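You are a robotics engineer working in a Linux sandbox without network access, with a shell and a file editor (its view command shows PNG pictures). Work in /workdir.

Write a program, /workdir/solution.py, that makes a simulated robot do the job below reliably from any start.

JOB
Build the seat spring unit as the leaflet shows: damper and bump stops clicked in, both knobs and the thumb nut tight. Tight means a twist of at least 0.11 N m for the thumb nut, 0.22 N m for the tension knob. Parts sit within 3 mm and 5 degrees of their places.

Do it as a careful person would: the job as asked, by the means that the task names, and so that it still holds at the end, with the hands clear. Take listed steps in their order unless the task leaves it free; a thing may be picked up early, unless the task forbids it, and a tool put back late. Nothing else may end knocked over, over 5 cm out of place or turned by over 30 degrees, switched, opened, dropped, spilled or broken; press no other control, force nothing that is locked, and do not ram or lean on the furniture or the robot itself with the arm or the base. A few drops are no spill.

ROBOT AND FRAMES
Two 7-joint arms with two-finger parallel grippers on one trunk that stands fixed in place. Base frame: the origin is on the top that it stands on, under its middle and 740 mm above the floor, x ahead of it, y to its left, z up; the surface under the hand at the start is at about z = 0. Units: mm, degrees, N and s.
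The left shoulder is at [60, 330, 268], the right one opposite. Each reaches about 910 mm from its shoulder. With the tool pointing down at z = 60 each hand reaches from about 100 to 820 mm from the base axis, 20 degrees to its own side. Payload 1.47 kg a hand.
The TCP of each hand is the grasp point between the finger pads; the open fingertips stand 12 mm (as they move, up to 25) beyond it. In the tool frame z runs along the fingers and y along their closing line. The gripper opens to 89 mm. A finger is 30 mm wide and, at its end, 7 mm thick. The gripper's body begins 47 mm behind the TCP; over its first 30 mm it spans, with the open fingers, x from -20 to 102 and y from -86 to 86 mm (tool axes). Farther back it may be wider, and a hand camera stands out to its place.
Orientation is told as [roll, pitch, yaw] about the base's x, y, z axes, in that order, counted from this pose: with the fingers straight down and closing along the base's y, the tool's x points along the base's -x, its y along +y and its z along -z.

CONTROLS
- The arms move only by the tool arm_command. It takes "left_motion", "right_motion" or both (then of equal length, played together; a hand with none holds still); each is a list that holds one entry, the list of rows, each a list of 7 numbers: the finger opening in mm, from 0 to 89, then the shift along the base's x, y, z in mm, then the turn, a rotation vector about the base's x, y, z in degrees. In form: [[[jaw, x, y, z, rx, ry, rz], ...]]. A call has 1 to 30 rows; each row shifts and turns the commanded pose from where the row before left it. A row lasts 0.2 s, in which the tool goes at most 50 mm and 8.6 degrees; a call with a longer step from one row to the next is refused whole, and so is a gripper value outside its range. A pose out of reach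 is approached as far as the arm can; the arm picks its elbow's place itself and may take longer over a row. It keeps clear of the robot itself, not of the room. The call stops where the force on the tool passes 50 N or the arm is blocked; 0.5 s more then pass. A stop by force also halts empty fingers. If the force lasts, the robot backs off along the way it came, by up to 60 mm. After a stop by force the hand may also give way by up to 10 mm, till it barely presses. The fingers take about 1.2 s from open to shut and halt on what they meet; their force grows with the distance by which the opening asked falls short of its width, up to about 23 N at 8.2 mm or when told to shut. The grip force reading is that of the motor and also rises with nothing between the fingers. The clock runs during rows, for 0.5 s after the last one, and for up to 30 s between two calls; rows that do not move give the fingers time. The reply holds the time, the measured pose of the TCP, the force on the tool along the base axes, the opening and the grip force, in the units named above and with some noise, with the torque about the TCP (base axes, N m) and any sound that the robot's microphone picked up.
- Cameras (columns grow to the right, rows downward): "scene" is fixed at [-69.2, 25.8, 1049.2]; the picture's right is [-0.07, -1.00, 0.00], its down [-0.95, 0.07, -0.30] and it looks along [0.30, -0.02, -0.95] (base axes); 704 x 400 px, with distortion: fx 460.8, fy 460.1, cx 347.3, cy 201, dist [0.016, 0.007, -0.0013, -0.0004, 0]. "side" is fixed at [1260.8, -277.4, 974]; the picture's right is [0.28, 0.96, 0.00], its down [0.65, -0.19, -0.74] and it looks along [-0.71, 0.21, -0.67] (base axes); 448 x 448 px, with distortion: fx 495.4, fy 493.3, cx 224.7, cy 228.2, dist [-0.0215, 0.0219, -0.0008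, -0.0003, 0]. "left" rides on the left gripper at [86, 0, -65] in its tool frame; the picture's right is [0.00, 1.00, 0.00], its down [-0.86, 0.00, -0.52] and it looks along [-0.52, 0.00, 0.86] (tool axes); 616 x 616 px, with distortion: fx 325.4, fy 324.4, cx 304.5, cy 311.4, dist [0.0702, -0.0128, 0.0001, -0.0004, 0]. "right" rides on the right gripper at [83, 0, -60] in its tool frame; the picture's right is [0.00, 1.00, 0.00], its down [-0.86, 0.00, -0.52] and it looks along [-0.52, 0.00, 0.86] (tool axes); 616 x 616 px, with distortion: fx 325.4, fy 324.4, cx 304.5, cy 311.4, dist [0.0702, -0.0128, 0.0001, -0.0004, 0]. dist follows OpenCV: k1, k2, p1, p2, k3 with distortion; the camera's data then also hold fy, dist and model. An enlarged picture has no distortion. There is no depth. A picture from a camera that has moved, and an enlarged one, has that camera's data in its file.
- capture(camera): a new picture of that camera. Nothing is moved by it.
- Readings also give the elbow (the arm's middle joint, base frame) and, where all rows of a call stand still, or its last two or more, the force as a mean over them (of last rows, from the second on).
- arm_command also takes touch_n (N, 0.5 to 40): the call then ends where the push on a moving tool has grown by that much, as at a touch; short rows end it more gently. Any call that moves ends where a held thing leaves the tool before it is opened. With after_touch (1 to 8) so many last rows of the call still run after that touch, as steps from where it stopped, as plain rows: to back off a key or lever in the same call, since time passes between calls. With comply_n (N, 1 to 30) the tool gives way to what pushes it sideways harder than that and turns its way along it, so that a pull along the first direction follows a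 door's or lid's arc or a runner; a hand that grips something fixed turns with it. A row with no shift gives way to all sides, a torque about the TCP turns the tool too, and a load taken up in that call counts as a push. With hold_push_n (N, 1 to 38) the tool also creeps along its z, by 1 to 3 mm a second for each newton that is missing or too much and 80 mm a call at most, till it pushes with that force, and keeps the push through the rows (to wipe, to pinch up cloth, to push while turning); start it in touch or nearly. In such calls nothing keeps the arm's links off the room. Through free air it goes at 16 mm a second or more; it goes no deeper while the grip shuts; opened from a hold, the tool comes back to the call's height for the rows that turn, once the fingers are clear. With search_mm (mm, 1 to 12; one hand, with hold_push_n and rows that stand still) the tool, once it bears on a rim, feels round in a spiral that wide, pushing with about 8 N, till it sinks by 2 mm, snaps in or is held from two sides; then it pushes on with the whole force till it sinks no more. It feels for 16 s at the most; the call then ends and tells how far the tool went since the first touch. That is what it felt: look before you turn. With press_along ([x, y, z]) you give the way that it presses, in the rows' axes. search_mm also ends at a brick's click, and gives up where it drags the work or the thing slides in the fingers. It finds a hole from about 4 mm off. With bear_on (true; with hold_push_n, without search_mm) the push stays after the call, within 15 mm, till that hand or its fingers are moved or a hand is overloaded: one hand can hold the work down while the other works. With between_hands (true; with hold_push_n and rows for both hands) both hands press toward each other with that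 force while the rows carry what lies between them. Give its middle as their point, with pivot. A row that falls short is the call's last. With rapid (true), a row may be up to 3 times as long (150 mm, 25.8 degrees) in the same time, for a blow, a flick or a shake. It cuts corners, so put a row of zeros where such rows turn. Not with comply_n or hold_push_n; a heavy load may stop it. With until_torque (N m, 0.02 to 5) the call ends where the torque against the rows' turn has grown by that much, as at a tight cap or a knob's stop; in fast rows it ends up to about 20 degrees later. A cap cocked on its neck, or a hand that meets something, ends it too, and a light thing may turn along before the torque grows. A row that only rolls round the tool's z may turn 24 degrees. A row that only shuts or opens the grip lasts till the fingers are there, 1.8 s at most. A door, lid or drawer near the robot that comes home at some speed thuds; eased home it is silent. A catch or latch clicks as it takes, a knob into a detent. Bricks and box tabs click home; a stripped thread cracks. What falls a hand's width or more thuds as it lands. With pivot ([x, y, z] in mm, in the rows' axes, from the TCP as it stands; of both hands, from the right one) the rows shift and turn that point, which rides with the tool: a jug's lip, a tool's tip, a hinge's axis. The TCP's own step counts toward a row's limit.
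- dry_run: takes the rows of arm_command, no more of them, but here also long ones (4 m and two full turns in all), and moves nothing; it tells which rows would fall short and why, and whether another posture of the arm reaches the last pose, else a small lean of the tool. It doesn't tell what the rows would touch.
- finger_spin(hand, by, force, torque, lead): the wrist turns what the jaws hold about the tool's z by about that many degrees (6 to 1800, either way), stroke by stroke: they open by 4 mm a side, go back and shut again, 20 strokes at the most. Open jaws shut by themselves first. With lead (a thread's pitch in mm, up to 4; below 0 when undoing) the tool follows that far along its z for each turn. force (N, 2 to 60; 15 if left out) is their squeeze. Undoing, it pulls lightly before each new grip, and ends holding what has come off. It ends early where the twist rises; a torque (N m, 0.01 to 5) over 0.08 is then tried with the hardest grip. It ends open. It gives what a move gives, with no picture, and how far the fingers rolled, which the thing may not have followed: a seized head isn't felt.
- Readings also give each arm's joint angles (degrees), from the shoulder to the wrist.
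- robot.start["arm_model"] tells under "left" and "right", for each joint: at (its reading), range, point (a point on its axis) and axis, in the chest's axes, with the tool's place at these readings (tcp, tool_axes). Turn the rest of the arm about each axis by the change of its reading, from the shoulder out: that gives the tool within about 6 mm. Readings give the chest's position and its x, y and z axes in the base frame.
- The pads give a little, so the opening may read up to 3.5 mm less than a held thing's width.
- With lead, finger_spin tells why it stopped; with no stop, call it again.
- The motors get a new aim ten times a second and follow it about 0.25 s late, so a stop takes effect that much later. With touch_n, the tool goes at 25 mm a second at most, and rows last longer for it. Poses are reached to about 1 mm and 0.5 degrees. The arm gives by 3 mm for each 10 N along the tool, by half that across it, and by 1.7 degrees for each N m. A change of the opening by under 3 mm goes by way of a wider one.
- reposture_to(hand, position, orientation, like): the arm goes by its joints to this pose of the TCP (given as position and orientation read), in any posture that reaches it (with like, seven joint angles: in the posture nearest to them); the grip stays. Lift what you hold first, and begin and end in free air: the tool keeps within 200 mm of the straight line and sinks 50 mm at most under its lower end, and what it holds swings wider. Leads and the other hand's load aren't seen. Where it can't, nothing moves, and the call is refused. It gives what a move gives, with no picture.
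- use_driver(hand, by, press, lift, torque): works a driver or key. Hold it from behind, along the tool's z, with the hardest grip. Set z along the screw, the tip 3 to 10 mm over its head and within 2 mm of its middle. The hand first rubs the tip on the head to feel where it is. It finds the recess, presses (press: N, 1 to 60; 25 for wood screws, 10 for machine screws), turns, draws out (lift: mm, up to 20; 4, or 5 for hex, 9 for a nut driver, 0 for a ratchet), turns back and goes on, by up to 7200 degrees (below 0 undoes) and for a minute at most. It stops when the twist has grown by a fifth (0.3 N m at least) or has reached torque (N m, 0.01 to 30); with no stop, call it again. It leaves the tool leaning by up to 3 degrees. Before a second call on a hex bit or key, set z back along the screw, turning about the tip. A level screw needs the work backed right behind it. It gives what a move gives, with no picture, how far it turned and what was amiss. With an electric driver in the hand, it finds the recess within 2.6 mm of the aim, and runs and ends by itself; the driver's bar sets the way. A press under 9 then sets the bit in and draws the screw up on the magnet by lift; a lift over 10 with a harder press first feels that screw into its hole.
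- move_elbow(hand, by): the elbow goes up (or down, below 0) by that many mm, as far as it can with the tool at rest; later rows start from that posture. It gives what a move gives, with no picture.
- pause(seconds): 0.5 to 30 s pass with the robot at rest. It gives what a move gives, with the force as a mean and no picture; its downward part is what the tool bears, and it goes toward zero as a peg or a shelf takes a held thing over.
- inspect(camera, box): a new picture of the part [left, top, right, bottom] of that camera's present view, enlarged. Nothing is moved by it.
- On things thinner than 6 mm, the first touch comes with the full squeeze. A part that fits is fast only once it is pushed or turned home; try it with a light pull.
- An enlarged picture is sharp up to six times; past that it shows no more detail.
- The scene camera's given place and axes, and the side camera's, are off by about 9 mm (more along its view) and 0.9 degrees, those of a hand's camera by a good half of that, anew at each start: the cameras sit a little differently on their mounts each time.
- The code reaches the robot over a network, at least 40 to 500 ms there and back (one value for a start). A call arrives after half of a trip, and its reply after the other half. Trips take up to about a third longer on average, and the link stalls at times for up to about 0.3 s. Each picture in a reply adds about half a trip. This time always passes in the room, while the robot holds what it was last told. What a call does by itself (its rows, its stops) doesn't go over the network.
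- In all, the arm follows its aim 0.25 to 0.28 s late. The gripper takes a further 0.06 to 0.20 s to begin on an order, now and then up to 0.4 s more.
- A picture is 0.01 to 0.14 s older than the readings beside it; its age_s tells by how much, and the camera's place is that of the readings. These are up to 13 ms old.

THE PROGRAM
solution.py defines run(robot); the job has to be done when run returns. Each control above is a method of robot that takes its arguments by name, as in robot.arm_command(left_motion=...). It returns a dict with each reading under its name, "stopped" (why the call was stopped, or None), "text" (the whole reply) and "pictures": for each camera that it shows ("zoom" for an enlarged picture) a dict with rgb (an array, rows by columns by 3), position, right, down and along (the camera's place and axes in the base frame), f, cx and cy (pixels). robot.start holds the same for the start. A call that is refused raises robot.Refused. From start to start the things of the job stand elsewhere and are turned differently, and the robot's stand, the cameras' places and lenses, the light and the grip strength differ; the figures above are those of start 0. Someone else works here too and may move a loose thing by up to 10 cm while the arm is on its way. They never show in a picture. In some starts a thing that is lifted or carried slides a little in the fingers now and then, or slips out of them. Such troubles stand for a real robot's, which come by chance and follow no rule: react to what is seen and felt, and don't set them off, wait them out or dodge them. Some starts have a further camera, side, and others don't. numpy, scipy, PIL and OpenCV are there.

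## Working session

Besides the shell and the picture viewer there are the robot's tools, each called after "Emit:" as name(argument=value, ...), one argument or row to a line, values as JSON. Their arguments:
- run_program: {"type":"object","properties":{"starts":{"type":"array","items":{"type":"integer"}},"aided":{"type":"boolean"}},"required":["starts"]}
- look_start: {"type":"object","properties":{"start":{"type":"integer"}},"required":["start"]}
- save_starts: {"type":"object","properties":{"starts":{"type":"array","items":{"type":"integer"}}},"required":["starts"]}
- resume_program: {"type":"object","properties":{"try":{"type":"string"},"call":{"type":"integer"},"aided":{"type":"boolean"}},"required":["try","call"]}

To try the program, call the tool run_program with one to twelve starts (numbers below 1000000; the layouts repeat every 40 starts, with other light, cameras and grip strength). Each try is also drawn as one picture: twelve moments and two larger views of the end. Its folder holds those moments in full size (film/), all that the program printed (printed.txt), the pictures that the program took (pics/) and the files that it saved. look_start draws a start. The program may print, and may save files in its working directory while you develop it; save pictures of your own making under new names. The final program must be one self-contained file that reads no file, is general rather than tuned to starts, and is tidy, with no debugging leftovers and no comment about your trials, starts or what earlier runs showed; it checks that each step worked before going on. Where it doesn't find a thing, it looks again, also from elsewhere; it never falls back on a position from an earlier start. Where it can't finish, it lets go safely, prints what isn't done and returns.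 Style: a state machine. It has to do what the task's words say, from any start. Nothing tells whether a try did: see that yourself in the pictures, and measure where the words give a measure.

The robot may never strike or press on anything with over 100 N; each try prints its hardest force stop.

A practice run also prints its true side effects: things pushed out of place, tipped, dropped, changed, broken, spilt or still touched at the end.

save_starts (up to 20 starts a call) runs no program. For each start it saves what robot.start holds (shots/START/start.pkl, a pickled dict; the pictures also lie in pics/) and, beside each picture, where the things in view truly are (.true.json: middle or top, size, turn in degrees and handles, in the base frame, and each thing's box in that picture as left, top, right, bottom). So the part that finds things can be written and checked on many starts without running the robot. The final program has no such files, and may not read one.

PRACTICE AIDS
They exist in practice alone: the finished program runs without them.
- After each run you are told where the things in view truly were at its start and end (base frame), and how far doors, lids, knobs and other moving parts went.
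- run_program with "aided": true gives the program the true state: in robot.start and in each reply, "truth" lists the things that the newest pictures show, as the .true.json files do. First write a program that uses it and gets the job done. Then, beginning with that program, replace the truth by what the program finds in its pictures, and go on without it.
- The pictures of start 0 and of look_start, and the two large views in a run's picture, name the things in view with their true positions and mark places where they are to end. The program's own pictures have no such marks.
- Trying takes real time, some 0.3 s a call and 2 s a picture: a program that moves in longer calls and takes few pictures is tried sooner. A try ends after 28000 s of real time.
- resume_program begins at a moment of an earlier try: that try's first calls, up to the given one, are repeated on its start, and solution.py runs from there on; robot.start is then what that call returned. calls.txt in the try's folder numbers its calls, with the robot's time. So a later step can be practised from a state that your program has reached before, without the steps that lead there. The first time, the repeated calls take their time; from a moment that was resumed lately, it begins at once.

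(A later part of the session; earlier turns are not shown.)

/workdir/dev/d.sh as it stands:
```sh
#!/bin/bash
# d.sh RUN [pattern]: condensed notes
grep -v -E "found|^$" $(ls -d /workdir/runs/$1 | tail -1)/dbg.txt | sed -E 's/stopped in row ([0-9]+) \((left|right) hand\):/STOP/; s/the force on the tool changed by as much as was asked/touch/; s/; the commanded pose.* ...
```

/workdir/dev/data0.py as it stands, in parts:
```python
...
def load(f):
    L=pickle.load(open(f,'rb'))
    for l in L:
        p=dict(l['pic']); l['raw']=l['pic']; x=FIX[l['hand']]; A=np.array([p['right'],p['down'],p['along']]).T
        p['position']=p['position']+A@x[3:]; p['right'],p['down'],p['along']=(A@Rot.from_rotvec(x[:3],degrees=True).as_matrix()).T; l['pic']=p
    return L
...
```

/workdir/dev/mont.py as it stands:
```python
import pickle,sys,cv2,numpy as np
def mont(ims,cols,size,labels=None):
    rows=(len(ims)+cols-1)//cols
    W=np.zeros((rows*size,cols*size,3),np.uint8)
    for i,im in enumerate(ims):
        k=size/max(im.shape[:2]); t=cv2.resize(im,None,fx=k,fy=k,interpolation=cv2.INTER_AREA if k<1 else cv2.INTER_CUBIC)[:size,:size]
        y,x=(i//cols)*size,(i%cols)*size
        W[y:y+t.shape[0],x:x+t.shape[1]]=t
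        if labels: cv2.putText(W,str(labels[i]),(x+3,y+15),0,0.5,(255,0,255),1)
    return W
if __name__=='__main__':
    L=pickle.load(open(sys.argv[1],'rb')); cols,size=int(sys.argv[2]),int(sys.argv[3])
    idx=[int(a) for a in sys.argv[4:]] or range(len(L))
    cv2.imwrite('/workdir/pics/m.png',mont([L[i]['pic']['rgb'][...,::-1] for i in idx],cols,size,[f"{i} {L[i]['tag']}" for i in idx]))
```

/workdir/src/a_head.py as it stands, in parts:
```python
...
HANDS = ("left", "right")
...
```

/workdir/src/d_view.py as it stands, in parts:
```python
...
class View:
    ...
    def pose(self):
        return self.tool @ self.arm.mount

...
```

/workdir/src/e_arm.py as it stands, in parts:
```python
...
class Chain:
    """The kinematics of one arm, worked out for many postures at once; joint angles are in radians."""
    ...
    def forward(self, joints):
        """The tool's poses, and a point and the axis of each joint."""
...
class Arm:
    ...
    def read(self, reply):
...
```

Emit:
run_program(
  starts=[8,24,13,30],
  aided=true,
)

```text
start 8: the program ran to its end; ended at 779 s after 331 calls; force stops 0; side effects: none; picture: runs/011_start8/film.png
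truly, at the start (base frame, mm): spring unit base middle [380.0, 50.0, 64.0], turned -90.0 degrees; seat bracket middle [165.0, -113.0, 12.0], turned 89.0 degrees; rubber buffer middle [672.0, -219.0, 6.0], turned 84.0 degrees; spring cup middle [382.0, 453.0, 10.0], turned 55.0 degrees; coil spring middle [332.0, 261.0, 36.0], turned 90.0 degrees; guide bush middle [416.0, -149.0, 14.0], turned 84.0 degrees; spring cup middle [432.0, 340.0, 10.0], turned 63.0 degrees; coil spring middle [151.0, 99.0, 36.0], turned 152.0 degrees; guide bush middle [240.0, -140.0, 14.0], turned -21.0 degrees; damper middle [452.0, -326.0, 55.0], turned -89.0 degrees; thumb nut middle [306.0, -160.0, 9.0], turned -18.0 degrees; bump stop middle [556.0, -176.0, 24.0], turned -50.0 degrees; tension knob middle [250.0, -237.0, 12.0], turned 59.0 degrees; bump stop middle [522.0, -422.0, 24.0], turned 88.0 degrees; tension knob middle [236.0, -370.0, 12.0], turned -155.0 degrees; bracket rest middle [250.0, 50.0, 6.0], turned -90.0 degrees
truly, at the end (base frame, mm): spring unit base middle [380.0, 50.0, 64.0], turned -90.0 degrees; seat bracket middle [165.0, -113.0, 12.0], turned 89.0 degrees; rubber buffer middle [672.0, -219.0, 6.0], turned 84.0 degrees; spring cup middle [381.0, 150.0, 22.0], turned 60.0 degrees; coil spring middle [380.0, -49.0, 53.0], turned -165.0 degrees; guide bush middle [416.0, -149.0, 14.0], turned 84.0 degrees; spring cup middle [380.0, -49.0, 22.0], turned 102.0 degrees; coil spring middle [381.0, 151.0, 53.0], turned 91.0 degrees; guide bush middle [240.0, -140.0, 14.0], turned -21.0 degrees; damper middle [380.0, 50.0, 67.0], turned -44.0 degrees; thumb nut middle [306.0, -160.0, 9.0], turned -18.0 degrees; bump stop middle [380.0, 98.0, 27.0], turned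 -20.0 degrees; tension knob middle [250.0, -237.0, 12.0], turned 59.0 degrees; bump stop middle [380.0, 2.0, 27.0], turned 163.0 degrees; tension knob middle [236.0, -370.0, 12.0], turned -155.0 degrees
not done: 1 x spring
not done: 1 x bracket
not done: 2 x guide bush
not done: 2 x tension knob
not done: 1 x rubber buffer
not done: 1 x thumb nut
calls 332 real 1158 cpu 61 began 05:13:42

start 24: the program ran to its end; ended at 591 s after 322 calls; force stops 0; side effects: none; picture: runs/011_start24/film.png
truly, at the start (base frame, mm): spring unit base middle [380.0, 50.0, 64.0], turned -90.0 degrees; seat bracket middle [229.0, 305.0, 12.0], turned 78.0 degrees; rubber buffer middle [416.0, -398.0, 6.0], turned -13.0 degrees; spring cup middle [171.0, 122.0, 10.0], turned 145.0 degrees; coil spring middle [443.0, 395.0, 36.0], turned -76.0 degrees; guide bush middle [133.0, -64.0, 14.0], turned -48.0 degrees; spring cup middle [378.0, 275.0, 10.0], turned 102.0 degrees; coil spring middle [449.0, 493.0, 36.0], turned -103.0 degrees; guide bush middle [273.0, -191.0, 14.0], turned -40.0 degrees; damper middle [446.0, -305.0, 55.0], turned -90.0 degrees; thumb nut middle [338.0, -125.0, 9.0], turned -154.0 degrees; bump stop middle [254.0, -62.0, 24.0], turned -51.0 degrees; tension knob middle [158.0, -162.0, 12.0], turned -59.0 degrees; bump stop middle [557.0, -266.0, 24.0], turned 28.0 degrees; tension knob middle [257.0, -297.0, 12.0], turned -31.0 degrees; parts rack middle [420.0, -250.0, 9.0], turned -90.0 degrees
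truly, at the end (base frame, mm): spring unit base middle [380.0, 50.0, 64.0], turned -90.0 degrees; seat bracket middle [229.0, 305.0, 12.0], turned 78.0 degrees; rubber buffer middle [416.0, -398.0, 6.0], turned -13.0 degrees; spring cup middle [380.0, -51.0, 22.0], turned -130.0 degrees; coil spring middle [380.0, 149.0, 53.0], turned -45.0 degrees; guide bush middle [133.0, -64.0, 14.0], turned -48.0 degrees; spring cup middle [380.0, 150.0, 22.0], turned -148.0 degrees; coil spring middle [379.0, -51.0, 53.0], turned -88.0 degrees; guide bush middle [273.0, -191.0, 14.0], turned -40.0 degrees; damper middle [380.0, 50.0, 67.0], turned -45.0 degrees; thumb nut middle [338.0, -125.0, 9.0], turned -154.0 degrees; bump stop middle [380.0, 98.0, 27.0], turned 68.0 degrees; tension knob middle [158.0, -162.0, 12.0], turned -59.0 degrees; bump stop middle [380.0, 2.0, 27.0], turned 88.0 degrees; tension knob middle [257.0, -297.0, 12.0], turned -31.0 degrees; bracket rest middle [260.0, 107.0, 6.0], turned -91.0 degrees
approach: reposture_to was refused: it found no way there; nothing moved
approach: reposture_to was refused: it found no way there; nothing moved
no way to take the bracket
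reposture_to was refused: it found no way there; nothing moved
not done: 1 x bracket
not done: 2 x guide bush
not done: 2 x tension knob
not done: 1 x rubber buffer
not done: 1 x thumb nut
calls 323 real 734 cpu 74 began 05:13:42

start 13: the program ran to its end; ended at 240 s after 125 calls; force stops 0; side effects: none; picture: runs/011_start13/film.png
truly, at the start (base frame, mm): spring unit base middle [406.0, 76.0, 64.0], turned -81.0 degrees; seat bracket middle [155.0, 29.0, 12.0], turned -102.0 degrees; rubber buffer middle [445.0, -402.0, 6.0], turned -171.0 degrees; spring cup middle [425.0, 319.0, 10.0], turned 123.0 degrees; coil spring middle [519.0, 291.0, 36.0], turned 105.0 degrees; guide bush middle [151.0, -177.0, 14.0], turned -31.0 degrees; spring cup middle [475.0, 403.0, 10.0], turned 18.0 degrees; coil spring middle [169.0, 243.0, 36.0], turned -8.0 degrees; guide bush middle [293.0, -365.0, 14.0], turned -69.0 degrees; damper middle [439.0, -234.0, 55.0], turned -72.0 degrees; thumb nut middle [404.0, -339.0, 9.0], turned 179.0 degrees; bump stop middle [207.0, -328.0, 24.0], turned 160.0 degrees; tension knob middle [578.0, -342.0, 12.0], turned -92.0 degrees; bump stop middle [298.0, -17.0, 24.0], turned 112.0 degrees; tension knob middle [239.0, -161.0, 12.0], turned -146.0 degrees; parts rack middle [397.0, -190.0, 9.0], turned -72.0 degrees
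truly, at the end (base frame, mm): spring unit base middle [406.0, 76.0, 64.0], turned -81.0 degrees; seat bracket middle [155.0, 29.0, 12.0], turned -102.0 degrees; rubber buffer middle [445.0, -402.0, 6.0], turned -171.0 degrees; spring cup middle [425.0, 319.0, 10.0], turned 123.0 degrees; coil spring middle [519.0, 291.0, 36.0], turned 105.0 degrees; guide bush middle [151.0, -177.0, 14.0], turned -31.0 degrees; spring cup middle [475.0, 403.0, 10.0], turned 18.0 degrees; coil spring middle [169.0, 243.0, 36.0], turned -8.0 degrees; guide bush middle [293.0, -365.0, 14.0], turned -69.0 degrees; damper middle [406.0, 76.0, 67.0], turned -48.0 degrees; thumb nut middle [404.0, -339.0, 9.0], turned 179.0 degrees; bump stop middle [207.0, -328.0, 24.0], turned 160.0 degrees; tension knob middle [578.0, -342.0, 12.0], turned -92.0 degrees; bump stop middle [399.0, 123.0, 27.0], turned -121.0 degrees; tension knob middle [239.0, -161.0, 12.0], turned -146.0 degrees
approach: reposture_to was refused: it found no way there; nothing moved
look_over: reposture_to was refused: it found no way there; nothing moved
look_over: reposture_to was refused: it found no way there; nothing moved
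look_over: reposture_to was refused: it found no way there; nothing moved
look_over: reposture_to was refused: it found no way there; nothing moved
not done: 1 x bump stop
not done: 2 x spring cup
not done: 2 x spring
not done: 1 x bracket
not done: 2 x guide bush
not done: 2 x tension knob
not done: 1 x rubber buffer
not done: 1 x thumb nut
calls 126 real 298 cpu 55 began 05:13:43

start 30: the program ran to its end; ended at 457 s after 248 calls; force stops 0; side effects: unit bracket is still touched; picture: runs/011_start30/film.png
truly, at the start (base frame, mm): spring unit base middle [380.0, 150.0, 64.0], turned -90.0 degrees; seat bracket middle [137.0, 145.0, 19.0], turned 178.0 degrees; rubber buffer middle [452.0, -264.0, 6.0], turned 38.0 degrees; spring cup middle [317.0, 379.0, 10.0], turned -83.0 degrees; coil spring middle [206.0, 418.0, 36.0], turned 110.0 degrees; guide bush middle [190.0, 49.0, 14.0], turned 101.0 degrees; spring cup middle [490.0, 423.0, 10.0], turned -162.0 degrees; coil spring middle [326.0, 482.0, 36.0], turned 44.0 degrees; guide bush middle [270.0, -104.0, 14.0], turned -33.0 degrees; damper middle [447.0, -200.0, 55.0], turned -91.0 degrees; thumb nut middle [264.0, 50.0, 9.0], turned -62.0 degrees; bump stop middle [344.0, -25.0, 24.0], turned -120.0 degrees; tension knob middle [225.0, -233.0, 12.0], turned -4.0 degrees; bump stop middle [230.0, -33.0, 24.0], turned -45.0 degrees; tension knob middle [137.0, -65.0, 12.0], turned -64.0 degrees; leaflet middle [603.0, 127.0, 133.0], turned -88.0 degrees
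truly, at the end (base frame, mm): spring unit base middle [380.0, 150.0, 64.0], turned -90.0 degrees; seat bracket middle [146.0, -649.0, 392.0], turned -165.0 degrees; rubber buffer middle [452.0, -264.0, 6.0], turned 38.0 degrees; spring cup middle [379.0, 50.0, 22.0], turned 139.0 degrees; coil spring middle [381.0, 51.0, 53.0], turned -11.0 degrees; guide bush middle [190.0, 49.0, 14.0], turned 101.0 degrees; spring cup middle [380.0, 251.0, 22.0], turned -124.0 degrees; coil spring middle [380.0, 250.0, 53.0], turned -75.0 degrees; guide bush middle [270.0, -104.0, 14.0], turned -33.0 degrees; damper middle [380.0, 150.0, 67.0], turned -1.0 degrees; thumb nut middle [264.0, 50.0, 9.0], turned -62.0 degrees; bump stop middle [380.0, 102.0, 27.0], turned -91.0 degrees; tension knob middle [225.0, -233.0, 12.0], turned -4.0 degrees; bump stop middle [380.0, 198.0, 27.0], turned 60.0 degrees; tension knob middle [137.0, -65.0, 12.0], turned -64.0 degrees
take_stock: reposture_to was refused: it found no way there; nothing moved
carry: reposture_to was refused: it found no way there; nothing moved
carry: reposture_to was refused: it found no way there; nothing moved
carry: reposture_to was refused: it found no way there; nothing moved
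carry: reposture_to was refused: it found no way there; nothing moved
carry: reposture_to was refused: it found no way there; nothing moved
carry: reposture_to was refused: it found no way there; nothing moved
carry: reposture_to was refused: it found no way there; nothing moved
carry: reposture_to was refused: it found no way there; nothing moved
carry: reposture_to was refused: it found no way there; nothing moved
carry: reposture_to was refused: it found no way there; nothing moved
carry: reposture_to was refused: it found no way there; nothing moved
carry: reposture_to was refused: it found no way there; nothing moved
not done: 1 x bracket
not done: 2 x guide bush
not done: 2 x tension knob
not done: 1 x rubber buffer
not done: 1 x thumb nut
calls 249 real 553 cpu 74 began 05:13:43
```

```bash
cd /workdir; dev/d.sh 011_start8 | tail -70
```

```text
[196 434s] base [-0.3 -0.6 0.] 0.01 0.94
[197 436s] over [-0.2 -0.4 115.7] [0. -0.1 -0.2]
[198 442s] down [0.1 0.7 0.4] [0.9 -0.2 0.9] False 
[201 445s] check [-0.2 -0.6 2.5] 0.98
[201 445s] plan spring right -100 0.8 lean 0 drop 0
[206 455s] gripped 44.0 [-0.1 -0.3 1.5]
[207 457s] down [0.1 0.1 2.5] [-0.1 -1.9 5.9] False 
[208 474s] searched [-0. 3.5 0.7] [0.6 -3.7 6.3] None 
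[209 475s] down [0.1 3.5 0.6] [-1.9 -5.9 10.1] False 
[212 479s] check [-0.3 1. 2.6] 0.98
[212 479s] plan spring right -100 0.8 lean 0 drop 0
[217 489s] gripped 43.9 [-0.6 0.6 0.1]
[218 490s] down [-0.4 -0. 2.6] [-2. -1.6 8.2] False 
[219 507s] searched [-0.2 2.2 -0.4] [-1.6 -4.3 10.6] None 
[220 509s] down [-0.2 2.2 -0.4] [-1.3 -3.7 10.1] False 
[223 513s] check [-0.3 0.8 2.7] 0.97
[223 513s] plan spring right -100 0.8 lean 0 drop 0
[227 522s] gripped 43.4 [-0.2 -0.6 0.]
[228 523s] down [-0.7 0.1 2.4] [-0.9 -0.3 0.4] True 
[231 527s] check [-0.1 0.8 2.1] 0.99
[231 527s] plan spring right -100 0.8 lean 0 drop 0
[236 536s] gripped 42.5 [-0.3 0. 0.6]
[237 538s] down [0.5 0.4 2.] [-2.1 -2.7 5.5] False 
[240 542s] check [0.6 0.8 2.6] 0.98
[240 542s] plan spring right -100 0.8 lean 0 drop 0
[245 552s] gripped 42.8 [0.1 -0.3 0.2]
[246 553s] down [0.2 0.2 2.5] [-0.1 -0.7 1.] True 
[249 557s] check [0.6 0.6 2.8] 0.98
[249 557s] plan spring right -100 0.8 lean 0 drop 0
[254 567s] gripped 42.6 [0.6 -1.5 -0.1]
[255 569s] down [-0.1 0.2 2.8] [-1.3 0. 4.2] False 
[256 586s] searched [2. 0.7 0.5] [-1.6 -0.2 7.6] None 
[257 587s] down [2.2 0.8 0.5] [-3.1 -2.4 10.4] False 
[260 591s] check [1.7 -0. 2.8] 0.98
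[260 591s] plan spring right -100 0.8 lean 0 drop 0
[265 601s] gripped 42.3 [1. 0.5 -0.4]
[266 602s] down [0.3 1. 3.] [-1.9 -2. 7.5] False 
[267 620s] searched [2.4 0.7 0.7] [-2.5 -1.1 7.5] None 
[268 621s] down [2.4 0.5 0.5] [-3.9 -1.3 11.2] False 
[271 625s] check [1.7 -0.4 2.6] 0.98
[271 625s] plan spring right -100 0.8 lean 0 drop 0
[276 635s] gripped 43.0 [0. -0.2 0.2]
[277 636s] down [0.6 -0.7 2.6] [-1.7 0.6 6.] False 
[278 653s] searched [1.1 1. 0.9] [-2.4 1.8 7.7] None 
[279 654s] down [1.2 1. 0.8] [-3.7 -0.1 12.1] False 
[282 658s] check [1.1 0.2 2.4] 0.97
[282 658s] plan spring right -100 0.8 lean 0 drop 0
[287 668s] gripped 42.6 [1.3 -0.8 -0.1]
[288 670s] down [-0.2 0.3 2.4] [-2.2 -1.9 6.1] False 
[291 674s] check [-0.1 -0.3 2.5] 0.98
[291 674s] plan spring right -100 0.8 lean 0 drop 0
[295 683s] gripped 42.4 [-0.4 0.6 1.]
[296 684s] down [0.9 0.8 2.2] [-1.4 -0.6 5.5] False 
[299 688s] check [1.2 0.6 2.7] 0.99
[299 688s] plan spring right -100 0.8 lean 0 drop 0
[304 698s] gripped 42.3 [-0.6 0.1 0.2]
[305 700s] down [-0. 0.4 2.7] [-1.9 -2.4 6.8] False 
[306 717s] searched [1.9 0.8 0.6] [-2.5 -1.5 8.] None 
[307 718s] down [2. 0.6 0.5] [-4. -2. 12.] False 
[310 722s] check [1.6 -0.6 2.7] 0.98
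[310 722s] plan spring right -100 0.8 lean 0 drop 0
[314 731s] gripped 42.2 [0.3 0.4 0.6]
[315 733s] down [0.9 -0. 2.7] [-0.7 -0.4 0.5] True 
[316 750s] searched [1.3 2.4 1.8] [-8.3 -4.6 10.1] None 
[317 752s] down [1.7 3. 1.8] [-9.5 -5. 13.6] False 
[320 756s] check [0.9 0.5 2.5] 0.98
[320 756s] plan spring right -100 0.8 lean 0 drop 0
[325 766s] gripped 42.6 [0.1 0. -0.7]
[326 767s] down [0.2 0.1 2.4] [-2.6 -1.4 6.5] False 
[329 771s] check [0.1 0.5 2.5] 0.99
```

```bash
cd /workdir; cat dev/log.py; cat > dev/refused.py <<'E'
import sys,pickle,glob,numpy as np
np.set_printoptions(precision=0,suppress=True,linewidth=200)
for d in sorted(glob.glob('/workdir/runs/'+sys.argv[1])):
    log=pickle.load(open(d+'/log.pkl','rb')); last=None; seen=set()
    for i,(n,k,r) in enumerate(log):
        if 'refused' in r:
            h=k.get('hand'); key=str(np.round(k.get('position',0)))
            if key in seen: continue
            seen.add(key)
            o='left' if h=='right' else 'right'
            print(d[-10:],i,n,h,r['refused'][:40]); 
            if h:
                print('   from',np.array(last[h+'_position']),np.array(last[h+'_orientation']),np.array(last[h+'_joint angles']),'w',last[h+'_width'])
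                print('   to  ',np.array(k['position']),np.array(k['orientation']),np.array(k['like']))
                print('   other',np.array(last[o+'_position']),np.array(last[o+'_joint angles']))
        else: last=r if 'left_position' in r else last
E
python dev/refused.py '011*'
```

```text
import sys,pickle,glob,numpy as np
np.set_printoptions(precision=1,suppress=True,linewidth=200)
d=sorted(glob.glob(f'/workdir/runs/{sys.argv[1]}'))[-1]; L=pickle.load(open(d+'/log.pkl','rb')); a,b=int(sys.argv[2]),int(sys.argv[3]); txt=len(sys.argv)>4
for i in range(a,min(b+1,len(L))):
    n,k,r=L[i]; h=k.get('hand') or k.get('camera') or ('left' if 'left_motion' in k else 'right'); m=k.get(h+'_motion')
    o={x:y for x,y in k.items() if x not in('hand','camera','like','position','orientation','box') and 'motion' not in x}
    s=f"{i} {n} {h[0]} {o or ''}"
    if m: m=np.array(m[0]); s+=f" {len(m)}r jaw{m[-1,0]:.0f} {m[:,1:].sum(0)}"
    if 'clock' in r and h+'_position' in r: s+=f" -> t{r['clock']:.0f} {np.array(r[h+'_position'])} {np.array(r[h+'_orientation'])} w{r[h+'_width']} F{np.array(r[h+'_ft_force'])}"
    if r.get('stopped'): s+=' STOP '+r['stopped'][:110]
    if 'refused' in r: s+=' REFUSED '+r['refused'][:200]
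    if txt: s+='\n     '+r.get('text','')[:int(sys.argv[4])]
    print(s)
11_start13 96 reposture_to left it found no way there; nothing moved
   from [397. 123. 176.] [ -1.   0. 128.] [ 32. -11.   0. 138.  -1.  52. -19.] w 36.7
   to   [ 207. -326.  118.] [  -0.   -8. -135.] [ 75.  43.   0.  74.   8.  59. 116.]
   other [ 145. -648.  400.] [-71. -27.  -3. 114.  -1.  93. -89.]
11_start13 104 reposture_to left it found no way there; nothing moved
   from [ 256. -290.  237.] [  -0.  -15. -120.] [ 68.  28.   1.  80.  13.  62. 124.] w 88.6
   to   [ 226. -293.  170.] [   0.    0. -120.] [ 75.  38.   0.  73.  -0.  69. 135.]
   other [ 145. -648.  400.] [-71. -27.  -3. 114.  -1.  93. -89.]
11_start13 116 reposture_to left it found no way there; nothing moved
   from [ 258. -288.  239.] [   0.  -15. -120.] [ 68.  28.   1.  81.  12.  63. 124.] w 88.6
   to   [ 227. -293.  170.] [   0.    0. -120.] [ 75.  38.   0.  73.  -0.  69. 135.]
   other [ 145. -648.  400.] [-71. -27.  -3. 114.  -1.  93. -89.]
11_start13 122 reposture_to left it found no way there; nothing moved
   from [ 256. -290.  238.] [  -0.  -15. -120.] [ 68.  29.   1.  80.  12.  63. 124.] w 88.6
   to   [ 226. -292.  170.] [   0.    0. -120.] [ 75.  38.   0.  73.  -0.  69. 135.]
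   other [ 145. -648.  400.] [-71. -27.  -3. 114.  -1.  93. -89.]
11_start24 300 reposture_to right it found no way there; nothing moved
   from [508.  12. 273.] [   2.    4. -119.] [ 37.  13.   0.  94.  -1.  68. -23.] w 59.5
   to   [228. 302. 106.] [   1.    8. -102.] [75. 37. -0. 88. -1. 47. -2.]
   other [146. 649. 401.] [-71. -27.  -3. 114.  -1.  93. -89.]
11_start24 312 reposture_to right it found no way there; nothing moved
   from [248. 338. 159.] [   0.    0. -120.] [74. 54.  2. 48. -2. 78. 15.] w 60.2
   to   [229. 302. 106.] [   0.    8. -103.] [75. 37. -0. 87. -0. 48. -2.]
   other [146. 649. 400.] [-71. -27.  -3. 114.  -1.  93. -89.]
11_start24 322 reposture_to right it found no way there; nothing moved
   from [248. 339. 159.] [   0.   -0. -120.] [74. 54.  1. 47. -1. 79. 15.] w 88.6
   to   [215. 224. 430.] [   0.   -0. -120.] [ 74.  34.   0.  35.  -0. 111.  14.]
   other [146. 649. 400.] [-71. -27.  -3. 114.  -1.  93. -89.]
11_start30 49 reposture_to left it found no way there; nothing moved
   from [550.  29. 300.] [ -0.  -0. 140.] [29. 20.  3. 79. -1. 81. -8.] w 88.9
   to   [ 201. -206.  300.] [  0.   0. 180.] [75. 15.  0. 86. -0. 79. 75.]
   other [ 145. -648.  400.] [-71. -27.  -3. 114.  -1.  93. -89.]
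11_start30 223 reposture_to right it found no way there; nothing moved
   from [135. 148. 108.] [  0.   3. 178.] [ 78.  12.   4. 124.  -6.  44.  88.] w 48.1
   to   [135. 148. 170.] [ -0.   3. 178.] [ 82.   6.   0. 120.  -4.  54.  87.]
   other [145. 649. 400.] [-71. -27.  -3. 114.  -1.  93. -89.]
11_start30 225 reposture_to right it found no way there; nothing moved
   from [134. 147. 160.] [  0.   3. 178.] [ 78.   7.   5. 121.  -5.  52.  87.] w 48.1
   to   [134. 146. 170.] [  0.   3. 178.] [ 82.   6.   0. 120.  -4.  54.  87.]
   other [145. 649. 400.] [-71. -27.  -3. 114.  -1.  93. -89.]
11_start30 227 reposture_to right it found no way there; nothing moved
   from [134. 147. 160.] [  0.   3. 178.] [ 78.   7.   5. 121.  -5.  52.  87.] w 48.1
   to   [134. 147. 170.] [ -0.   3. 178.] [ 82.   6.   0. 120.  -4.  54.  87.]
   other [145. 649. 400.] [-71. -27.  -3. 114.  -1.  93. -89.]
```

```bash
cd /workdir; cat dev/load.py | head -60; cat dev/fake.py | head -50; python - <<'E'
import pickle,numpy as np
s=pickle.load(open('/workdir/shots/0/start.pkl','rb'))
print(np.array(s['arm_model']['left']['range']))
print(np.array(s['arm_model']['left']['point']))
print(s.keys())
E
```

```text
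import pickle,sys,time,glob,os
for f in sorted(glob.glob('/workdir/src/*.py')): exec(compile(open(f).read(),f,'exec'))
np.set_printoptions(precision=1,suppress=True,linewidth=200)
sys.path.insert(0,'/workdir/dev')
from mont import mont
TRUTH=pickle.load(open('/workdir/truth_all.pkl','rb'))
class Replay:
    class Refused(Exception): pass
    def __init__(s,d):
        if not os.path.isdir(d): d=sorted(glob.glob(f'/workdir/runs/{d}'))[-1]
        s.d=d; s.log=pickle.load(open(d+'/log.pkl','rb')); s.i=0; s.layout=int(d.split('start')[-1].split('_')[0])%40
        files=sorted(glob.glob(d+'/pics/*.png'),key=lambda f:int(os.path.basename(f).split('_')[0])); s.files={}
        later=[f for f in files if not os.path.basename(f).startswith('000')]
        for i,(n,k,r) in enumerate(s.log):
            if i and 'pictures' in r and r['pictures']: s.files[i]=later.pop(0) if later else None
        s.start=s.log[0][2]
        for c,p in s.start['pictures'].items(): p['rgb']=np.zeros((616,616,3),np.uint8)
    def pic(s,i):
        (c,p),=s.log[i][2]['pictures'].items(); p=dict(p); p['rgb']=cv2.imread(s.files[i])[...,::-1]; return c,p
    def __getattr__(s,name):
        def f(**k):
            s.i+=1; n,kk,r=s.log[s.i]
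            assert n==name,(s.i,n,name)
            if 'refused' in r: raise s.Refused(r['refused'])
            if s.i in s.files: c,p=s.pic(s.i); r=dict(r,pictures={c:p})
            return r
        return f
    def views(s,only=None):
        s.arms={h:Arm(s,h,[]) for h in HANDS}; V=[]
        for i,(n,k,r) in enumerate(s.log):
            if 'left_position' in r:
                for a in s.arms.values(): a.read(r)
            if i in s.files and (only is None or i in only): v=View(s.pic(i)[1],s.arms[k['camera']]); v.i=i; V.append(v)
        return V
    def truth(s):
        T={}
        for n,k,r in s.log:
            for t in r.get('truth',[]): T[(t['name'],tuple(t['centre']))]=t
        return list(T.values())
def show(ims,cols,size,labels=None,name='m'): cv2.imwrite(f'/workdir/pics/{name}.png',mont([np.ascontiguousarray(i[...,::-1]) if i.ndim==3 else cv2.cvtColor(i,cv2.COLOR_GRAY2BGR) for i in ims],cols,size,labels))
def overlay(v,things,crop=False,size=600,gamma=.75):
    im=(255*(v.rgb/255.)**gamma).astype(np.uint8); P=np.vstack([np.zeros((0,2))]+[Outline(v,sh,pl).pixels for sh,pl in things]); lo=np.zeros(2,int)
    if crop and len(P): lo=np.maximum(P.min(0)-15,0).astype(int); hi=np.minimum(P.max(0)+15,v.size).astype(int); im=im[lo[1]:hi[1],lo[0]:hi[0]]
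    k=size/max(im.shape[:2]); im=cv2.resize(im,None,fx=k,fy=k,interpolation=cv2.INTER_CUBIC)
    for p in (P-lo+.5)*k-.5: cv2.circle(im,(int(p[0]*16),int(p[1]*16)),10,(255,0,255),-1,cv2.LINE_AA,4)
    return im
def note(*a): pass
import pickle,sys,time,glob
for f in sorted(glob.glob('/workdir/src/*.py')): exec(open(f).read())
np.set_printoptions(precision=1,suppress=True,linewidth=200)
class Fake:
    class Refused(Exception): pass
    def __init__(s,n):
        s.start=pickle.load(open(f'/workdir/shots/{n}/start.pkl','rb')); s.r=dict(s.start); s.n=0; s.verbose=True
        s.ch={h:Chain(s.start['arm_model'][h],pose([0,0,268]),1 if h=='left' else -1) for h in HANDS}
    def put(s,h,q):
        T=s.ch[h].forward(q[None])[0][0]; s.r=dict(s.r); s.r[h+'_joint angles']=np.degrees(q); s.r[h+'_position']=T[:3,3]
        s.r[h+'_orientation']=Rotation.from_matrix(T[:3,:3]*[-1,1,-1]).as_euler('xyz',degrees=True); s.n+=1; return s.r
    def reposture_to(s,hand,position,orientation,like):
        if s.verbose: print(hand,np.array(position),np.array(orientation),np.array(like))
        return s.put(hand,np.radians(like))
    def arm_command(s,**k):
        for h in HANDS:
            if h+'_motion' in k:
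                o=s.r[h+'_orientation']; T=tool_pose(s.r[h+'_position'],o[2],o[1],o[0])
                for r in k[h+'_motion'][0]: T[:3,3]+=r[1:4]; T[:3,:3]=pose(turn=r[4:])[:3,:3]@T[:3,:3]
                s.put(h,s.ch[h].solve(T[None],np.radians(s.r[h+'_joint angles']))[0][0]); s.r[h+'_width']=r[0]
        return s.r
    def capture(s,camera): return s.start
if __name__=='__main__':
    exec(open(sys.argv[1]).read())
    for n in sys.argv[2:]:
        t=time.time(); run(Fake(n)); print(time.time()-t)
[[-175.  175.]
 [-116.  118.]
 [-175.  175.]
 [  -3.  181.]
 [-175.  175.]
 [ -95.  178.]
 [-175.  175.]]
[[ 60.  330.    0. ]
 [ 60.  330.    0. ]
 [ -3.  381.8 281.5]
 [ 43.1 361.1 295.6]
 [359.9 209.9 286.1]
 [359.9 209.9 286.1]
 [428.  176.1 189.1]]
dict_keys(['stopped', 'text', 'clock', 'left_position', 'left_orientation', 'left_ft_force', 'left_torque', 'left_width', 'left_finger_force', 'left_joint angles', 'left_elbow', 'right_position', 'right_orientation', 'right_ft_force', 'right_torque', 'right_width', 'right_finger_force', 'right_joint angles', 'right_elbow', 'chest position', 'chest axes', 'pictures', 'arm_model'])
```

View /workdir/runs/011_start13/film.png

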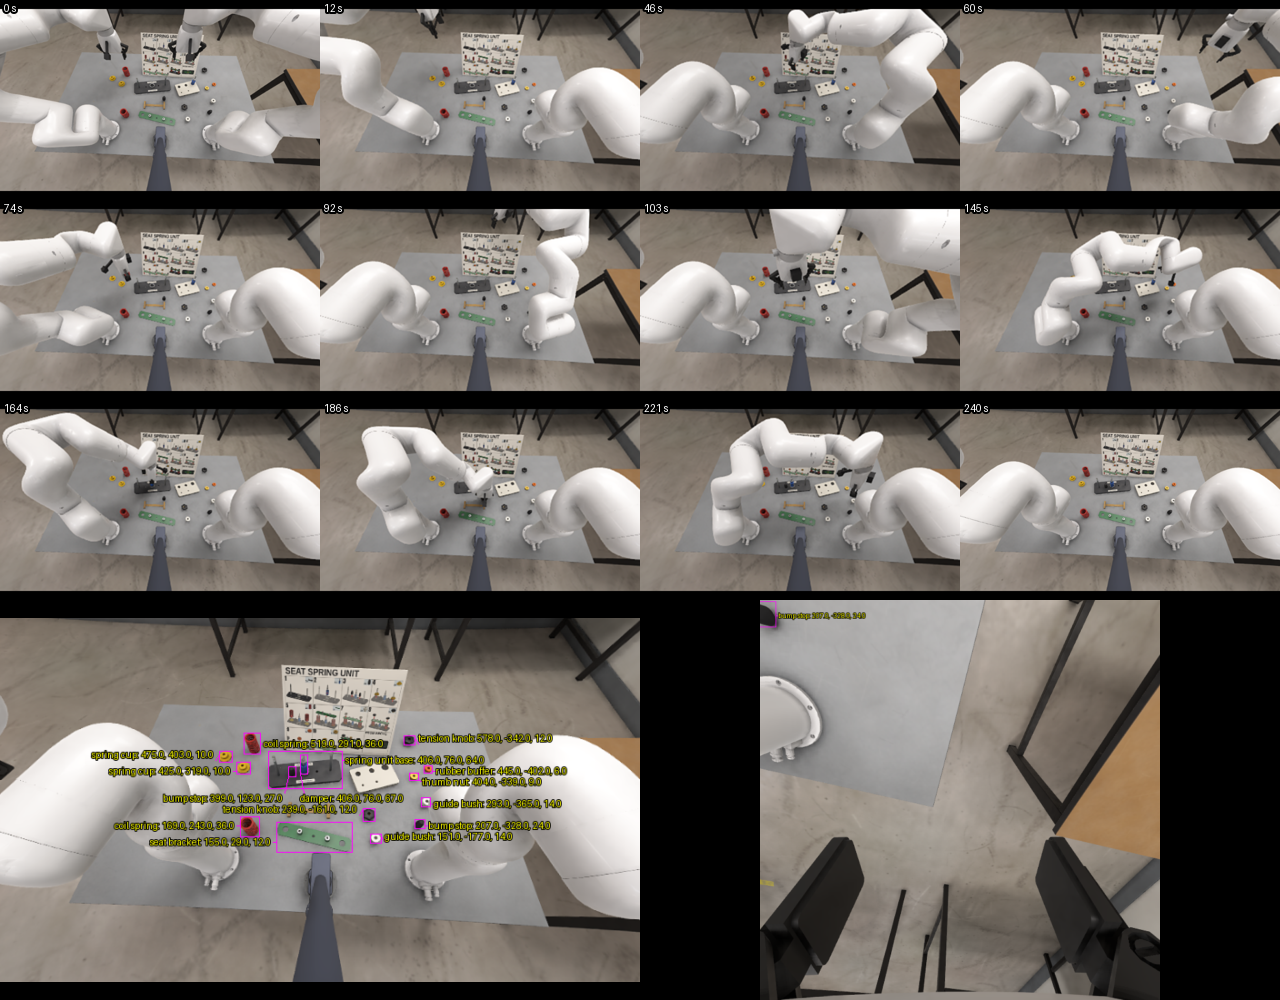

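```bash
cd /workdir; cat > dev/t_ref.py <<'E'
exec(open('/workdir/dev/load.py').read())
rows=[]
for d in sorted(glob.glob('/workdir/runs/0*')):
    if not os.path.exists(d+'/log.pkl') or int(d.split('/')[-1][:3])<7: continue
    log=pickle.load(open(d+'/log.pkl','rb')); st=log[0][2]
    ch={h:Chain(st['arm_model'][h],pose([0,0,268]),1 if h=='left' else -1) for h in HANDS}
    last=st
    for i,(n,k,r) in enumerate(log):
        if n=='reposture_to' and 'like' in k:
            h=k['hand']; o='left' if h=='right' else 'right'
            q=np.radians(k['like'])[None]; T,P,A=ch[h].forward(q)
            el,wr=P[0,3],P[0,5]; sh=ch[h].shoulder+[0,0,0]
            pts=np.r_[np.linspace(el,wr,10)]; tool=np.linspace(wr,T[0,:3,3],8)
            fore=np.hypot(pts[:,0]+20,pts[:,1]).min(); hand=np.hypot(tool[:,0]+20,tool[:,1]).min()
            qo=np.radians(last[o+'_joint angles'])[None]; To,Po,_=ch[o].forward(qo)
            oth=np.r_[np.linspace(ch[o].shoulder*[1,1,0],ch[o].shoulder,6),np.linspace(ch[o].shoulder,Po[0,3],6),np.linspace(Po[0,3],Po[0,5],6)]
            mine=np.r_[pts,tool]; dd=np.linalg.norm(mine[:,None]-oth,axis=2).min()
            rows.append((d[-11:],i,'refused' in r,round(fore),round(hand),round(dd),np.round(k['like']),np.round(k['position']), np.round(np.array(r.get(h+'_joint angles',k['like']))-k['like'])))
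        if 'left_position' in r: last=r
print(len(rows))
for r in rows:
    if r[2] or r[3]<190 or r[5]<230 or r[6][0]>72: print(*r)
E
python dev/t_ref.py | awk '!s[$3 $4 $5 $6]++' | cut -c1-170 | head -70
```

```text
1101
/009_start8 48 False 169 506 426 [-63. -48.  -0. 146.   0.  81.  77.] [172. 549. 283.] [ 1.  0. -0. -0. -0.  0.  0.]
010_start13 45 False 199 163 403 [ 76. -46.   0. 147.   0.  79.  -4.] [119. -84. 276.] [-2.  0.  1. -0.  1.  0. -1.]
010_start13 181 True 152 239 140 [ 77.  22.   0. 101.   9.  53. 117.] [169. 242. 157.] [0. 0. 0. 0. 0. 0. 0.]
010_start13 189 True 156 264 140 [76. 27.  0. 93.  9. 63. 72.] [170. 243. 157.] [0. 0. 0. 0. 0. 0. 0.]
010_start24 55 False 208 149 423 [ 84. -53.   0. 150.   0.  83.  24.] [  82. -109.  275.] [-3.  0.  2. -0.  1.  0. -2.]
010_start24 120 False 157 179 236 [  76.    3.    0.  123.    0.   54. -104.] [171. 122. 170.] [-9.  0.  9.  0. -1.  0.  1.]
010_start24 128 False 157 179 239 [  76.   -1.    0.  118.   -0.   63. -104.] [171. 119. 230.] [-6. -0.  6.  0.  0.  0. -0.]
010_start24 208 True 161 293 170 [75. 37. -0. 88. -1. 48. -2.] [228. 301. 107.] [0. 0. 0. 0. 0. 0. 0.]
/010_start8 48 False 169 506 425 [-63. -47.  -0. 146.   0.  81.  77.] [172. 549. 283.] [ 0.  0. -0.  0. -0. -0.  0.]
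/010_start8 53 False 209 152 424 [ 83. -53.  -0. 150.  -0.  83.  23.] [  86. -109.  273.] [-3.  0.  2. -0.  2.  0. -1.]
/010_start8 217 False 148 157 249 [ 78.  -1.  -0. 130.  -0.  51.  93.] [151.  98. 158.] [-9. -0.  9.  0.  0. -0. -0.]
/010_start8 219 False 148 158 249 [ 78.  -1.  -0. 130.  -0.  51.  93.] [152.  98. 158.] [-9. -0.  8.  0.  0. -0. -0.]
/010_start8 224 False 150 159 251 [ 78.  -6.   0. 123.   0.  63.  93.] [154.  98. 230.] [-2. -0.  2. -0.  0.  0. -0.]
/010_start8 419 False 235 372 376 [ 83.  18. -37.  94.  15.  80.  26.] [369.  87. 248.] [-2. -0.  3. -0. -1. -0.  1.]
011_start13 44 False 184 274 219 [ 71.  20.   0.  67.   0.  92. 111.] [246. 204. 370.] [-1.  0.  1. -0. -1.  0.  0.]
011_start13 45 False 184 322 217 [ 71.  32.   0.  66.   0.  82. 111.] [265. 261. 274.] [-1.  0.  1. -0. -1.  0.  0.]
011_start13 47 False 184 185 295 [ 70. -17.   1. 110.  -0.  87.  51.] [189.  35. 375.] [-2.  0.  2. -0.  0.  0. -0.]
011_start13 96 True 162 324 148 [ 75.  43.   0.  74.   8.  59. 116.] [ 207. -326.  118.] [0. 0. 0. 0. 0. 0. 0.]
011_start13 102 False 195 321 202 [ 69.  28.   0.  81.  13.  62. 123.] [ 257. -289.  238.] [-0.  0.  1. -0. -0.  0.  0.]
011_start13 104 True 162 315 170 [ 75.  38.   0.  73.  -0.  69. 135.] [ 226. -293.  170.] [0. 0. 0. 0. 0. 0. 0.]
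011_start13 110 True 162 316 171 [ 75.  38.   0.  73.  -0.  69. 135.] [ 226. -293.  170.] [0. 0. 0. 0. 0. 0. 0.]
011_start13 116 True 163 316 171 [ 75.  38.   0.  73.  -0.  69. 135.] [ 227. -293.  170.] [0. 0. 0. 0. 0. 0. 0.]
011_start24 44 False 212 270 222 [ 65.   6.   0.  88.  15.  82. 103.] [ 228. -169.  370.] [-5.  0.  6. -0. -1.  0.  1.]
011_start24 141 False 157 179 235 [  76.    3.    0.  123.    0.   54. -104.] [170. 123. 170.] [-12.  -0.  13.   0.  -1.  -0.   1.]
011_start24 142 False 156 179 235 [  76.    8.    0.  127.    0.   45. -104.] [170. 123. 114.] [-2.  0.  2. -0. -1.  0.  0.]
011_start24 307 False 184 312 216 [ 71.  30.   0.  81.   0.  69. 131.] [261. 250. 202.] [-0.  0.  0. -0. -0.  0. -0.]
011_start24 309 False 167 363 181 [74. 54.  0. 48.  0. 78. 14.] [248. 338. 159.] [-1. -0.  2.  0. -2. -0.  0.]
011_start24 312 True 162 295 171 [75. 37. -0. 87. -0. 48. -2.] [229. 302. 106.] [0. 0. 0. 0. 0. 0. 0.]
011_start24 320 False 166 362 180 [74. 54.  0. 48.  0. 78. 14.] [248. 338. 159.] [-1.  1.  1. -1. -1.  1.  0.]
011_start24 322 True 166 262 183 [ 74.  34.   0.  35.  -0. 111.  14.] [215. 224. 430.] [0. 0. 0. 0. 0. 0. 0.]
011_start30 49 True 162 242 184 [75. 15.  0. 86. -0. 79. 75.] [ 201. -206.  300.] [0. 0. 0. 0. 0. 0. 0.]
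011_start30 207 False 198 162 417 [ 76. -44.   0. 157.  -0.  67. -23.] [119.  83. 206.] [-1. -0.  1.  0.  1.  0. -1.]
011_start30 216 False 126 154 200 [ 82.  11.  -0. 124.  -4.  44.  86.] [137. 145. 108.] [-3.  0.  3. -0. -1.  0.  1.]
011_start30 223 True 124 152 197 [ 82.   6.   0. 120.  -4.  54.  87.] [135. 148. 170.] [0. 0. 0. 0. 0. 0. 0.]
011_start30 225 True 123 151 198 [ 82.   6.   0. 120.  -4.  54.  87.] [134. 146. 170.] [0. 0. 0. 0. 0. 0. 0.]
/011_start8 44 False 214 275 222 [ 65.   7.   0.  87.  15.  82. 103.] [ 232. -174.  370.] [-5.  0.  6. -0. -1. -0.  1.]
/011_start8 161 False 145 154 249 [ 78.  -6.   0. 124.   0.  63.  94.] [147.  98. 230.] [-10.  -0.   9.  -0.   1.  -0.  -1.]
```

```bash
cd /workdir; dev/d.sh 011_start8 150 | head -75; dev/d.sh 011_start24 150 | grep -v -E "base|gripped|over \[" | tail -62
```

```text
[25 59s] calibrated right 0.78 [380.4 49.8 0.] 89.98
[37 87s] calibrated left 0.77 [380.3 50.1 0.] 89.99
[54 121s] missing [] 17
[54 121s] plan damper right 0 1.9 lean 0 drop 0
[58 153s] seen [452.2 -325.8 -0.] [0.1 -1.1 -0.] 0 0.85
[61 160s] gripped 26.0 [0.4 0. -0.1]
[65 166s] held [0.1 -0.3 -0.5] [0.3 0.1 -0.] 0.92 26.0
[66 166s] base [-0.2 -0.8 0.] -0.05 0.88
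[68 171s] over [-0.6 -0.4 19.1] [0.1 -0. 0.1]
[69 174s] down [-0.3 1.5 1.4] [-0.2 -1.5 2.9] False 
[70 175s] down [-0.2 1.6 1.4] [0.4 -1.7 4.4] False 
[71 177s] pushed [0.2 0.4 0.7] [-1.4 -7.9 13.] False snap
[74 182s] check [0.2 0.3 0.3] 0.95
[74 182s] plan bump stop right 48 0.8 lean 0 drop 0
[77 189s] seen [555.8 -176.2 -0.] [-0.7 0.6 -0.] 0 0.88
[80 197s] gripped 23.7 [0.3 -1. 0.2]
[84 203s] held [-0.1 -0.1 -0.6] [-0.2 -0.4 -0.] 0.83 23.7
[85 203s] base [0.3 -0.7 0.] 0.02 0.94
[87 208s] over [-0.8 -0. 14.7] [0.1 0. -0.]
[88 210s] down [0.4 1.3 7.6] [0. -1.5 1.6] True 
[89 211s] down [0.4 1.2 7.5] [-0.4 -1. 0.9] True 
[90 214s] searched [-0.2 0.5 0.6] [-0.8 0. 0.4] STOP it sank and bears again, or is held from two sides
[91 216s] down [-0.2 0.6 0.6] [-2.3 -3.1 2.7] False snap
[94 220s] check [-0.6 0.3 -0.4] 0.77
[94 220s] plan bump stop right -48 0.8 lean 0 drop 0
[96 223s] seen [522.2 -422.1 -0.] [-0.3 -0.5 -0.] 0 0.88
[99 230s] gripped 23.2 [0.4 0.5 0.2]
[103 237s] held [-0.2 -0.3 -1.] [0.6 -0.2 0.] 0.82 23.2
[104 237s] base [0.2 -0.7 0.] 0.0 0.89
[106 242s] over [-0.8 0.1 13.9] [0.2 -0.1 0.1]
[107 244s] down [-0.4 0.3 0.6] [0.2 -3.6 2.7] False snap
[110 248s] check [-0.3 0. 0.6] 0.7
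[110 248s] plan spring cup left 100 4.1 lean 0 drop 42
[115 263s] seen [381.3 452.6 -0.] [-1. -1.3 -0.] 0 0.95
[119 272s] gripped 30.0 [-0.4 -0.1 0.4]
[124 279s] held [-0. 0.1 -0.1] [0.4 -0.2 0.] 0.94 29.4
[125 279s] base [-0.4 -0.8 -0.] -0.11 0.94
[126 281s] over [0.2 0.5 121.] [-0.1 0.2 -0.1]
[127 286s] down [-0.4 0.7 37.1] [0.7 -0.8 0.7] False 
[130 289s] check [0.4 -0.2 0.6] 0.93
[130 289s] plan spring cup left -100 3.8 lean 0 drop 42
[133 295s] seen [431.9 338.9 -0.] [-1.7 -0.8 -0.] 0 0.96
[137 303s] gripped 29.9 [-0.5 -0.4 0.3]
[142 311s] held [-0. 0.1 -0.8] [0.2 -0.3 0.] 0.89 29.9
[143 311s] base [-0.4 -0.6 -0.] 0.01 0.85
[144 314s] over [0.2 0.5 121.1] [0.2 -0.3 -0.2]
[145 318s] down [-0.2 -0.4 40.7] [1.4 -3.9 -0.2] False 
[148 321s] check [-0.1 -0.3 0.9] 0.92
[148 321s] plan spring right 100 1.1 lean 0 drop 0
[155 342s] seen [151.4 98.8 0.] [0.2 0.6 0.] 0 0.89
[159 350s] gripped 42.8 [-1.1 -0.2 0.5]
[164 359s] held [0.1 0. -0.3] [-0.1 0.1 0.] 0.89 42.8
[165 359s] base [0.1 -1. 0.] -0.08 0.96
[167 362s] over [-0.6 -1.7 115.4] [-0.2 0.1 0.2]
[168 368s] down [1. -1.9 0.9] [-0.7 0. -0.5] False 
[171 372s] check [1. -1. 2.7] 0.99
[171 372s] plan spring right 100 0.8 lean 0 drop 0
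[176 382s] gripped 42.5 [-0.2 -0.1 2.9]
[177 383s] down [0.2 0.5 2.7] [-1. -3. 7.4] False 
[178 400s] searched [1.4 2.7 0.9] [-2.2 0.6 6.7] None 
[179 402s] down [1.3 2.8 0.9] [-3.1 -1.7 10.6] False 
[182 406s] check [1.7 1.3 1.9] 0.98
[182 406s] plan spring right -100 0.8 lean 0 drop 0
[185 414s] seen [331.1 260.9 0.] [-0.4 -0.4 0.] 0 0.92
[189 422s] gripped 43.9 [-0.8 0.4 0.]
[195 434s] held [-0. -0. -0.6] [-0. -0. -0.] 0.9 43.9
[196 434s] base [-0.3 -0.6 0.] 0.01 0.94
[197 436s] over [-0.2 -0.4 115.7] [0. -0.1 -0.2]
[198 442s] down [0.1 0.7 0.4] [0.9 -0.2 0.9] False 
[201 445s] check [-0.2 -0.6 2.5] 0.98
[201 445s] plan spring right -100 0.8 lean 0 drop 0
[206 455s] gripped 44.0 [-0.1 -0.3 1.5]
[207 457s] down [0.1 0.1 2.5] [-0.1 -1.9 5.9] False 
[208 474s] searched [-0. 3.5 0.7] [0.6 -3.7 6.3] None 
[209 475s] down [0.1 3.5 0.6] [-1.9 -5.9 10.1] False 
[117 238s] check [-0.9 -0.8 -1.5] 0.68
[117 238s] plan spring cup right 100 3.8 lean 0 drop 42
[123 256s] seen [377.3 275.2 -0.] [-0.7 0. -0.] 0 0.97
[133 276s] held [-0.1 0.2 -0.3] [0. -0.2 -0.] 0.95 28.7
[136 282s] down [-0.3 -0.4 41.9] [-0.9 3.1 -0.2] False 
[139 285s] check [-0.9 0.1 -0.2] 0.97
[139 285s] plan spring cup right -100 3.8 lean 0 drop 42
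[143 294s] seen [170.5 122.4 -0.] [0.2 -0.1 -0.] 0 0.97
[152 311s] held [-0.2 0.2 0.] [0.1 -0.6 0.] 0.98 28.2
[155 317s] down [-0.4 -1. 40.9] [0.4 -0.2 -0.7] False 
[158 320s] check [0.1 -0.7 -0.2] 0.95
[158 320s] plan spring left 100 1.1 lean 0 drop 0
[163 332s] seen [443.3 395. 0.] [-0.4 -0.2 0.] 0 0.92
[172 347s] held [-0.1 0.3 -0.2] [0.1 -0.1 0.] 0.95 42.2
[176 355s] down [0.3 -0.8 0.5] [-0.4 0.6 -2.7] True 
[179 359s] check [1.1 -2.1 1.5] 0.96
[179 359s] plan spring left -100 0.8 lean 0 drop 0
[181 361s] seen [448.4 492.8 0.] [-0.7 -0.2 0.] 0 0.93
[191 378s] held [0.1 0.3 -0.5] [0.1 0.1 -0.] 0.96 43.8
[194 385s] down [-0.8 -0.3 0.5] [-0.1 0. -0.1] False 
[197 388s] check [-1.1 -0.9 2.4] 0.97
[197 388s] plan spring left -100 0.8 lean 0 drop 0
[203 399s] down [0.4 -0.4 2.4] [-1.4 -0.3 4.9] False 
[206 402s] check [0.1 -1.1 2.2] 0.98
[206 402s] plan spring left -100 0.8 lean 0 drop 0
[212 412s] down [0.4 0. 2.2] [-1. 0.8 4.] False 
[215 416s] check [0.3 -1.1 2.1] 0.98
[215 416s] plan spring left -100 0.8 lean 0 drop 0
[221 426s] down [1. -0.3 2.1] [-1.6 2.6 6.4] False 
[224 430s] check [0.9 -1.5 2.3] 0.97
[224 430s] plan spring left -100 0.8 lean 0 drop 0
[229 438s] down [0.7 0. 2.3] [-1.3 2. 3.9] False 
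[232 442s] check [0.4 -1.5 2.2] 0.97
[232 442s] plan spring left -100 0.8 lean 0 drop 0
[237 451s] down [0.6 -0.3 2.2] [-0.8 2.2 7.3] False 
[240 455s] check [0.2 -1.5 2.4] 0.96
[240 455s] plan spring left -100 0.8 lean 0 drop 0
[246 465s] down [0.1 -0.2 2.4] [-0.2 2.5 6.9] False 
[249 469s] check [-0.3 -1.6 2.1] 0.97
[249 469s] plan spring left -100 0.8 lean 0 drop 0
[255 479s] down [-0.1 -0.3 2.1] [-0.9 2.1 5.5] False 
[258 483s] check [-0.5 -1.5 2.2] 0.98
[258 483s] plan spring left -100 0.8 lean 0 drop 0
[264 493s] down [0.7 -0.5 2.3] [-0.9 1.8 3.5] False 
[267 496s] check [0.3 -2.5 2.3] 0.98
[267 496s] plan spring left -100 0.8 lean 0 drop 0
[273 506s] down [0.5 -0.2 2.3] [-1.3 1.3 6.2] False 
[276 509s] check [-0. -2.5 2.1] 0.97
[276 509s] plan spring left -100 0.8 lean 0 drop 0
[281 518s] down [-0. -0.3 2.1] [-0.8 2.2 3.5] False 
[284 522s] check [0.1 -2.2 2.4] 0.97
[284 522s] plan spring left -100 0.8 lean 0 drop 0
[290 532s] down [-0.1 -0.4 2.4] [0.4 1.1 5.] False 
[293 535s] check [-0.3 -2.3 2.] 0.97
[293 535s] plan bracket right 0 3.8 lean 8 drop 0
[306 560s] again bracket [229.2 305.3 12.2] 1 0.9
[306 560s] missing [] 1
[310 568s] look_over bracket [229.4 305.4 12.2] 0 157 0.89
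[310 568s] plan bracket right 0 3.5 lean 8 drop 0
[317 580s] again bracket [228.8 305.4 12.] 1 0.91
[317 580s] missing [] 1
[321 589s] look_over bracket [229.1 305.3 11.9] 1 157 0.9
```

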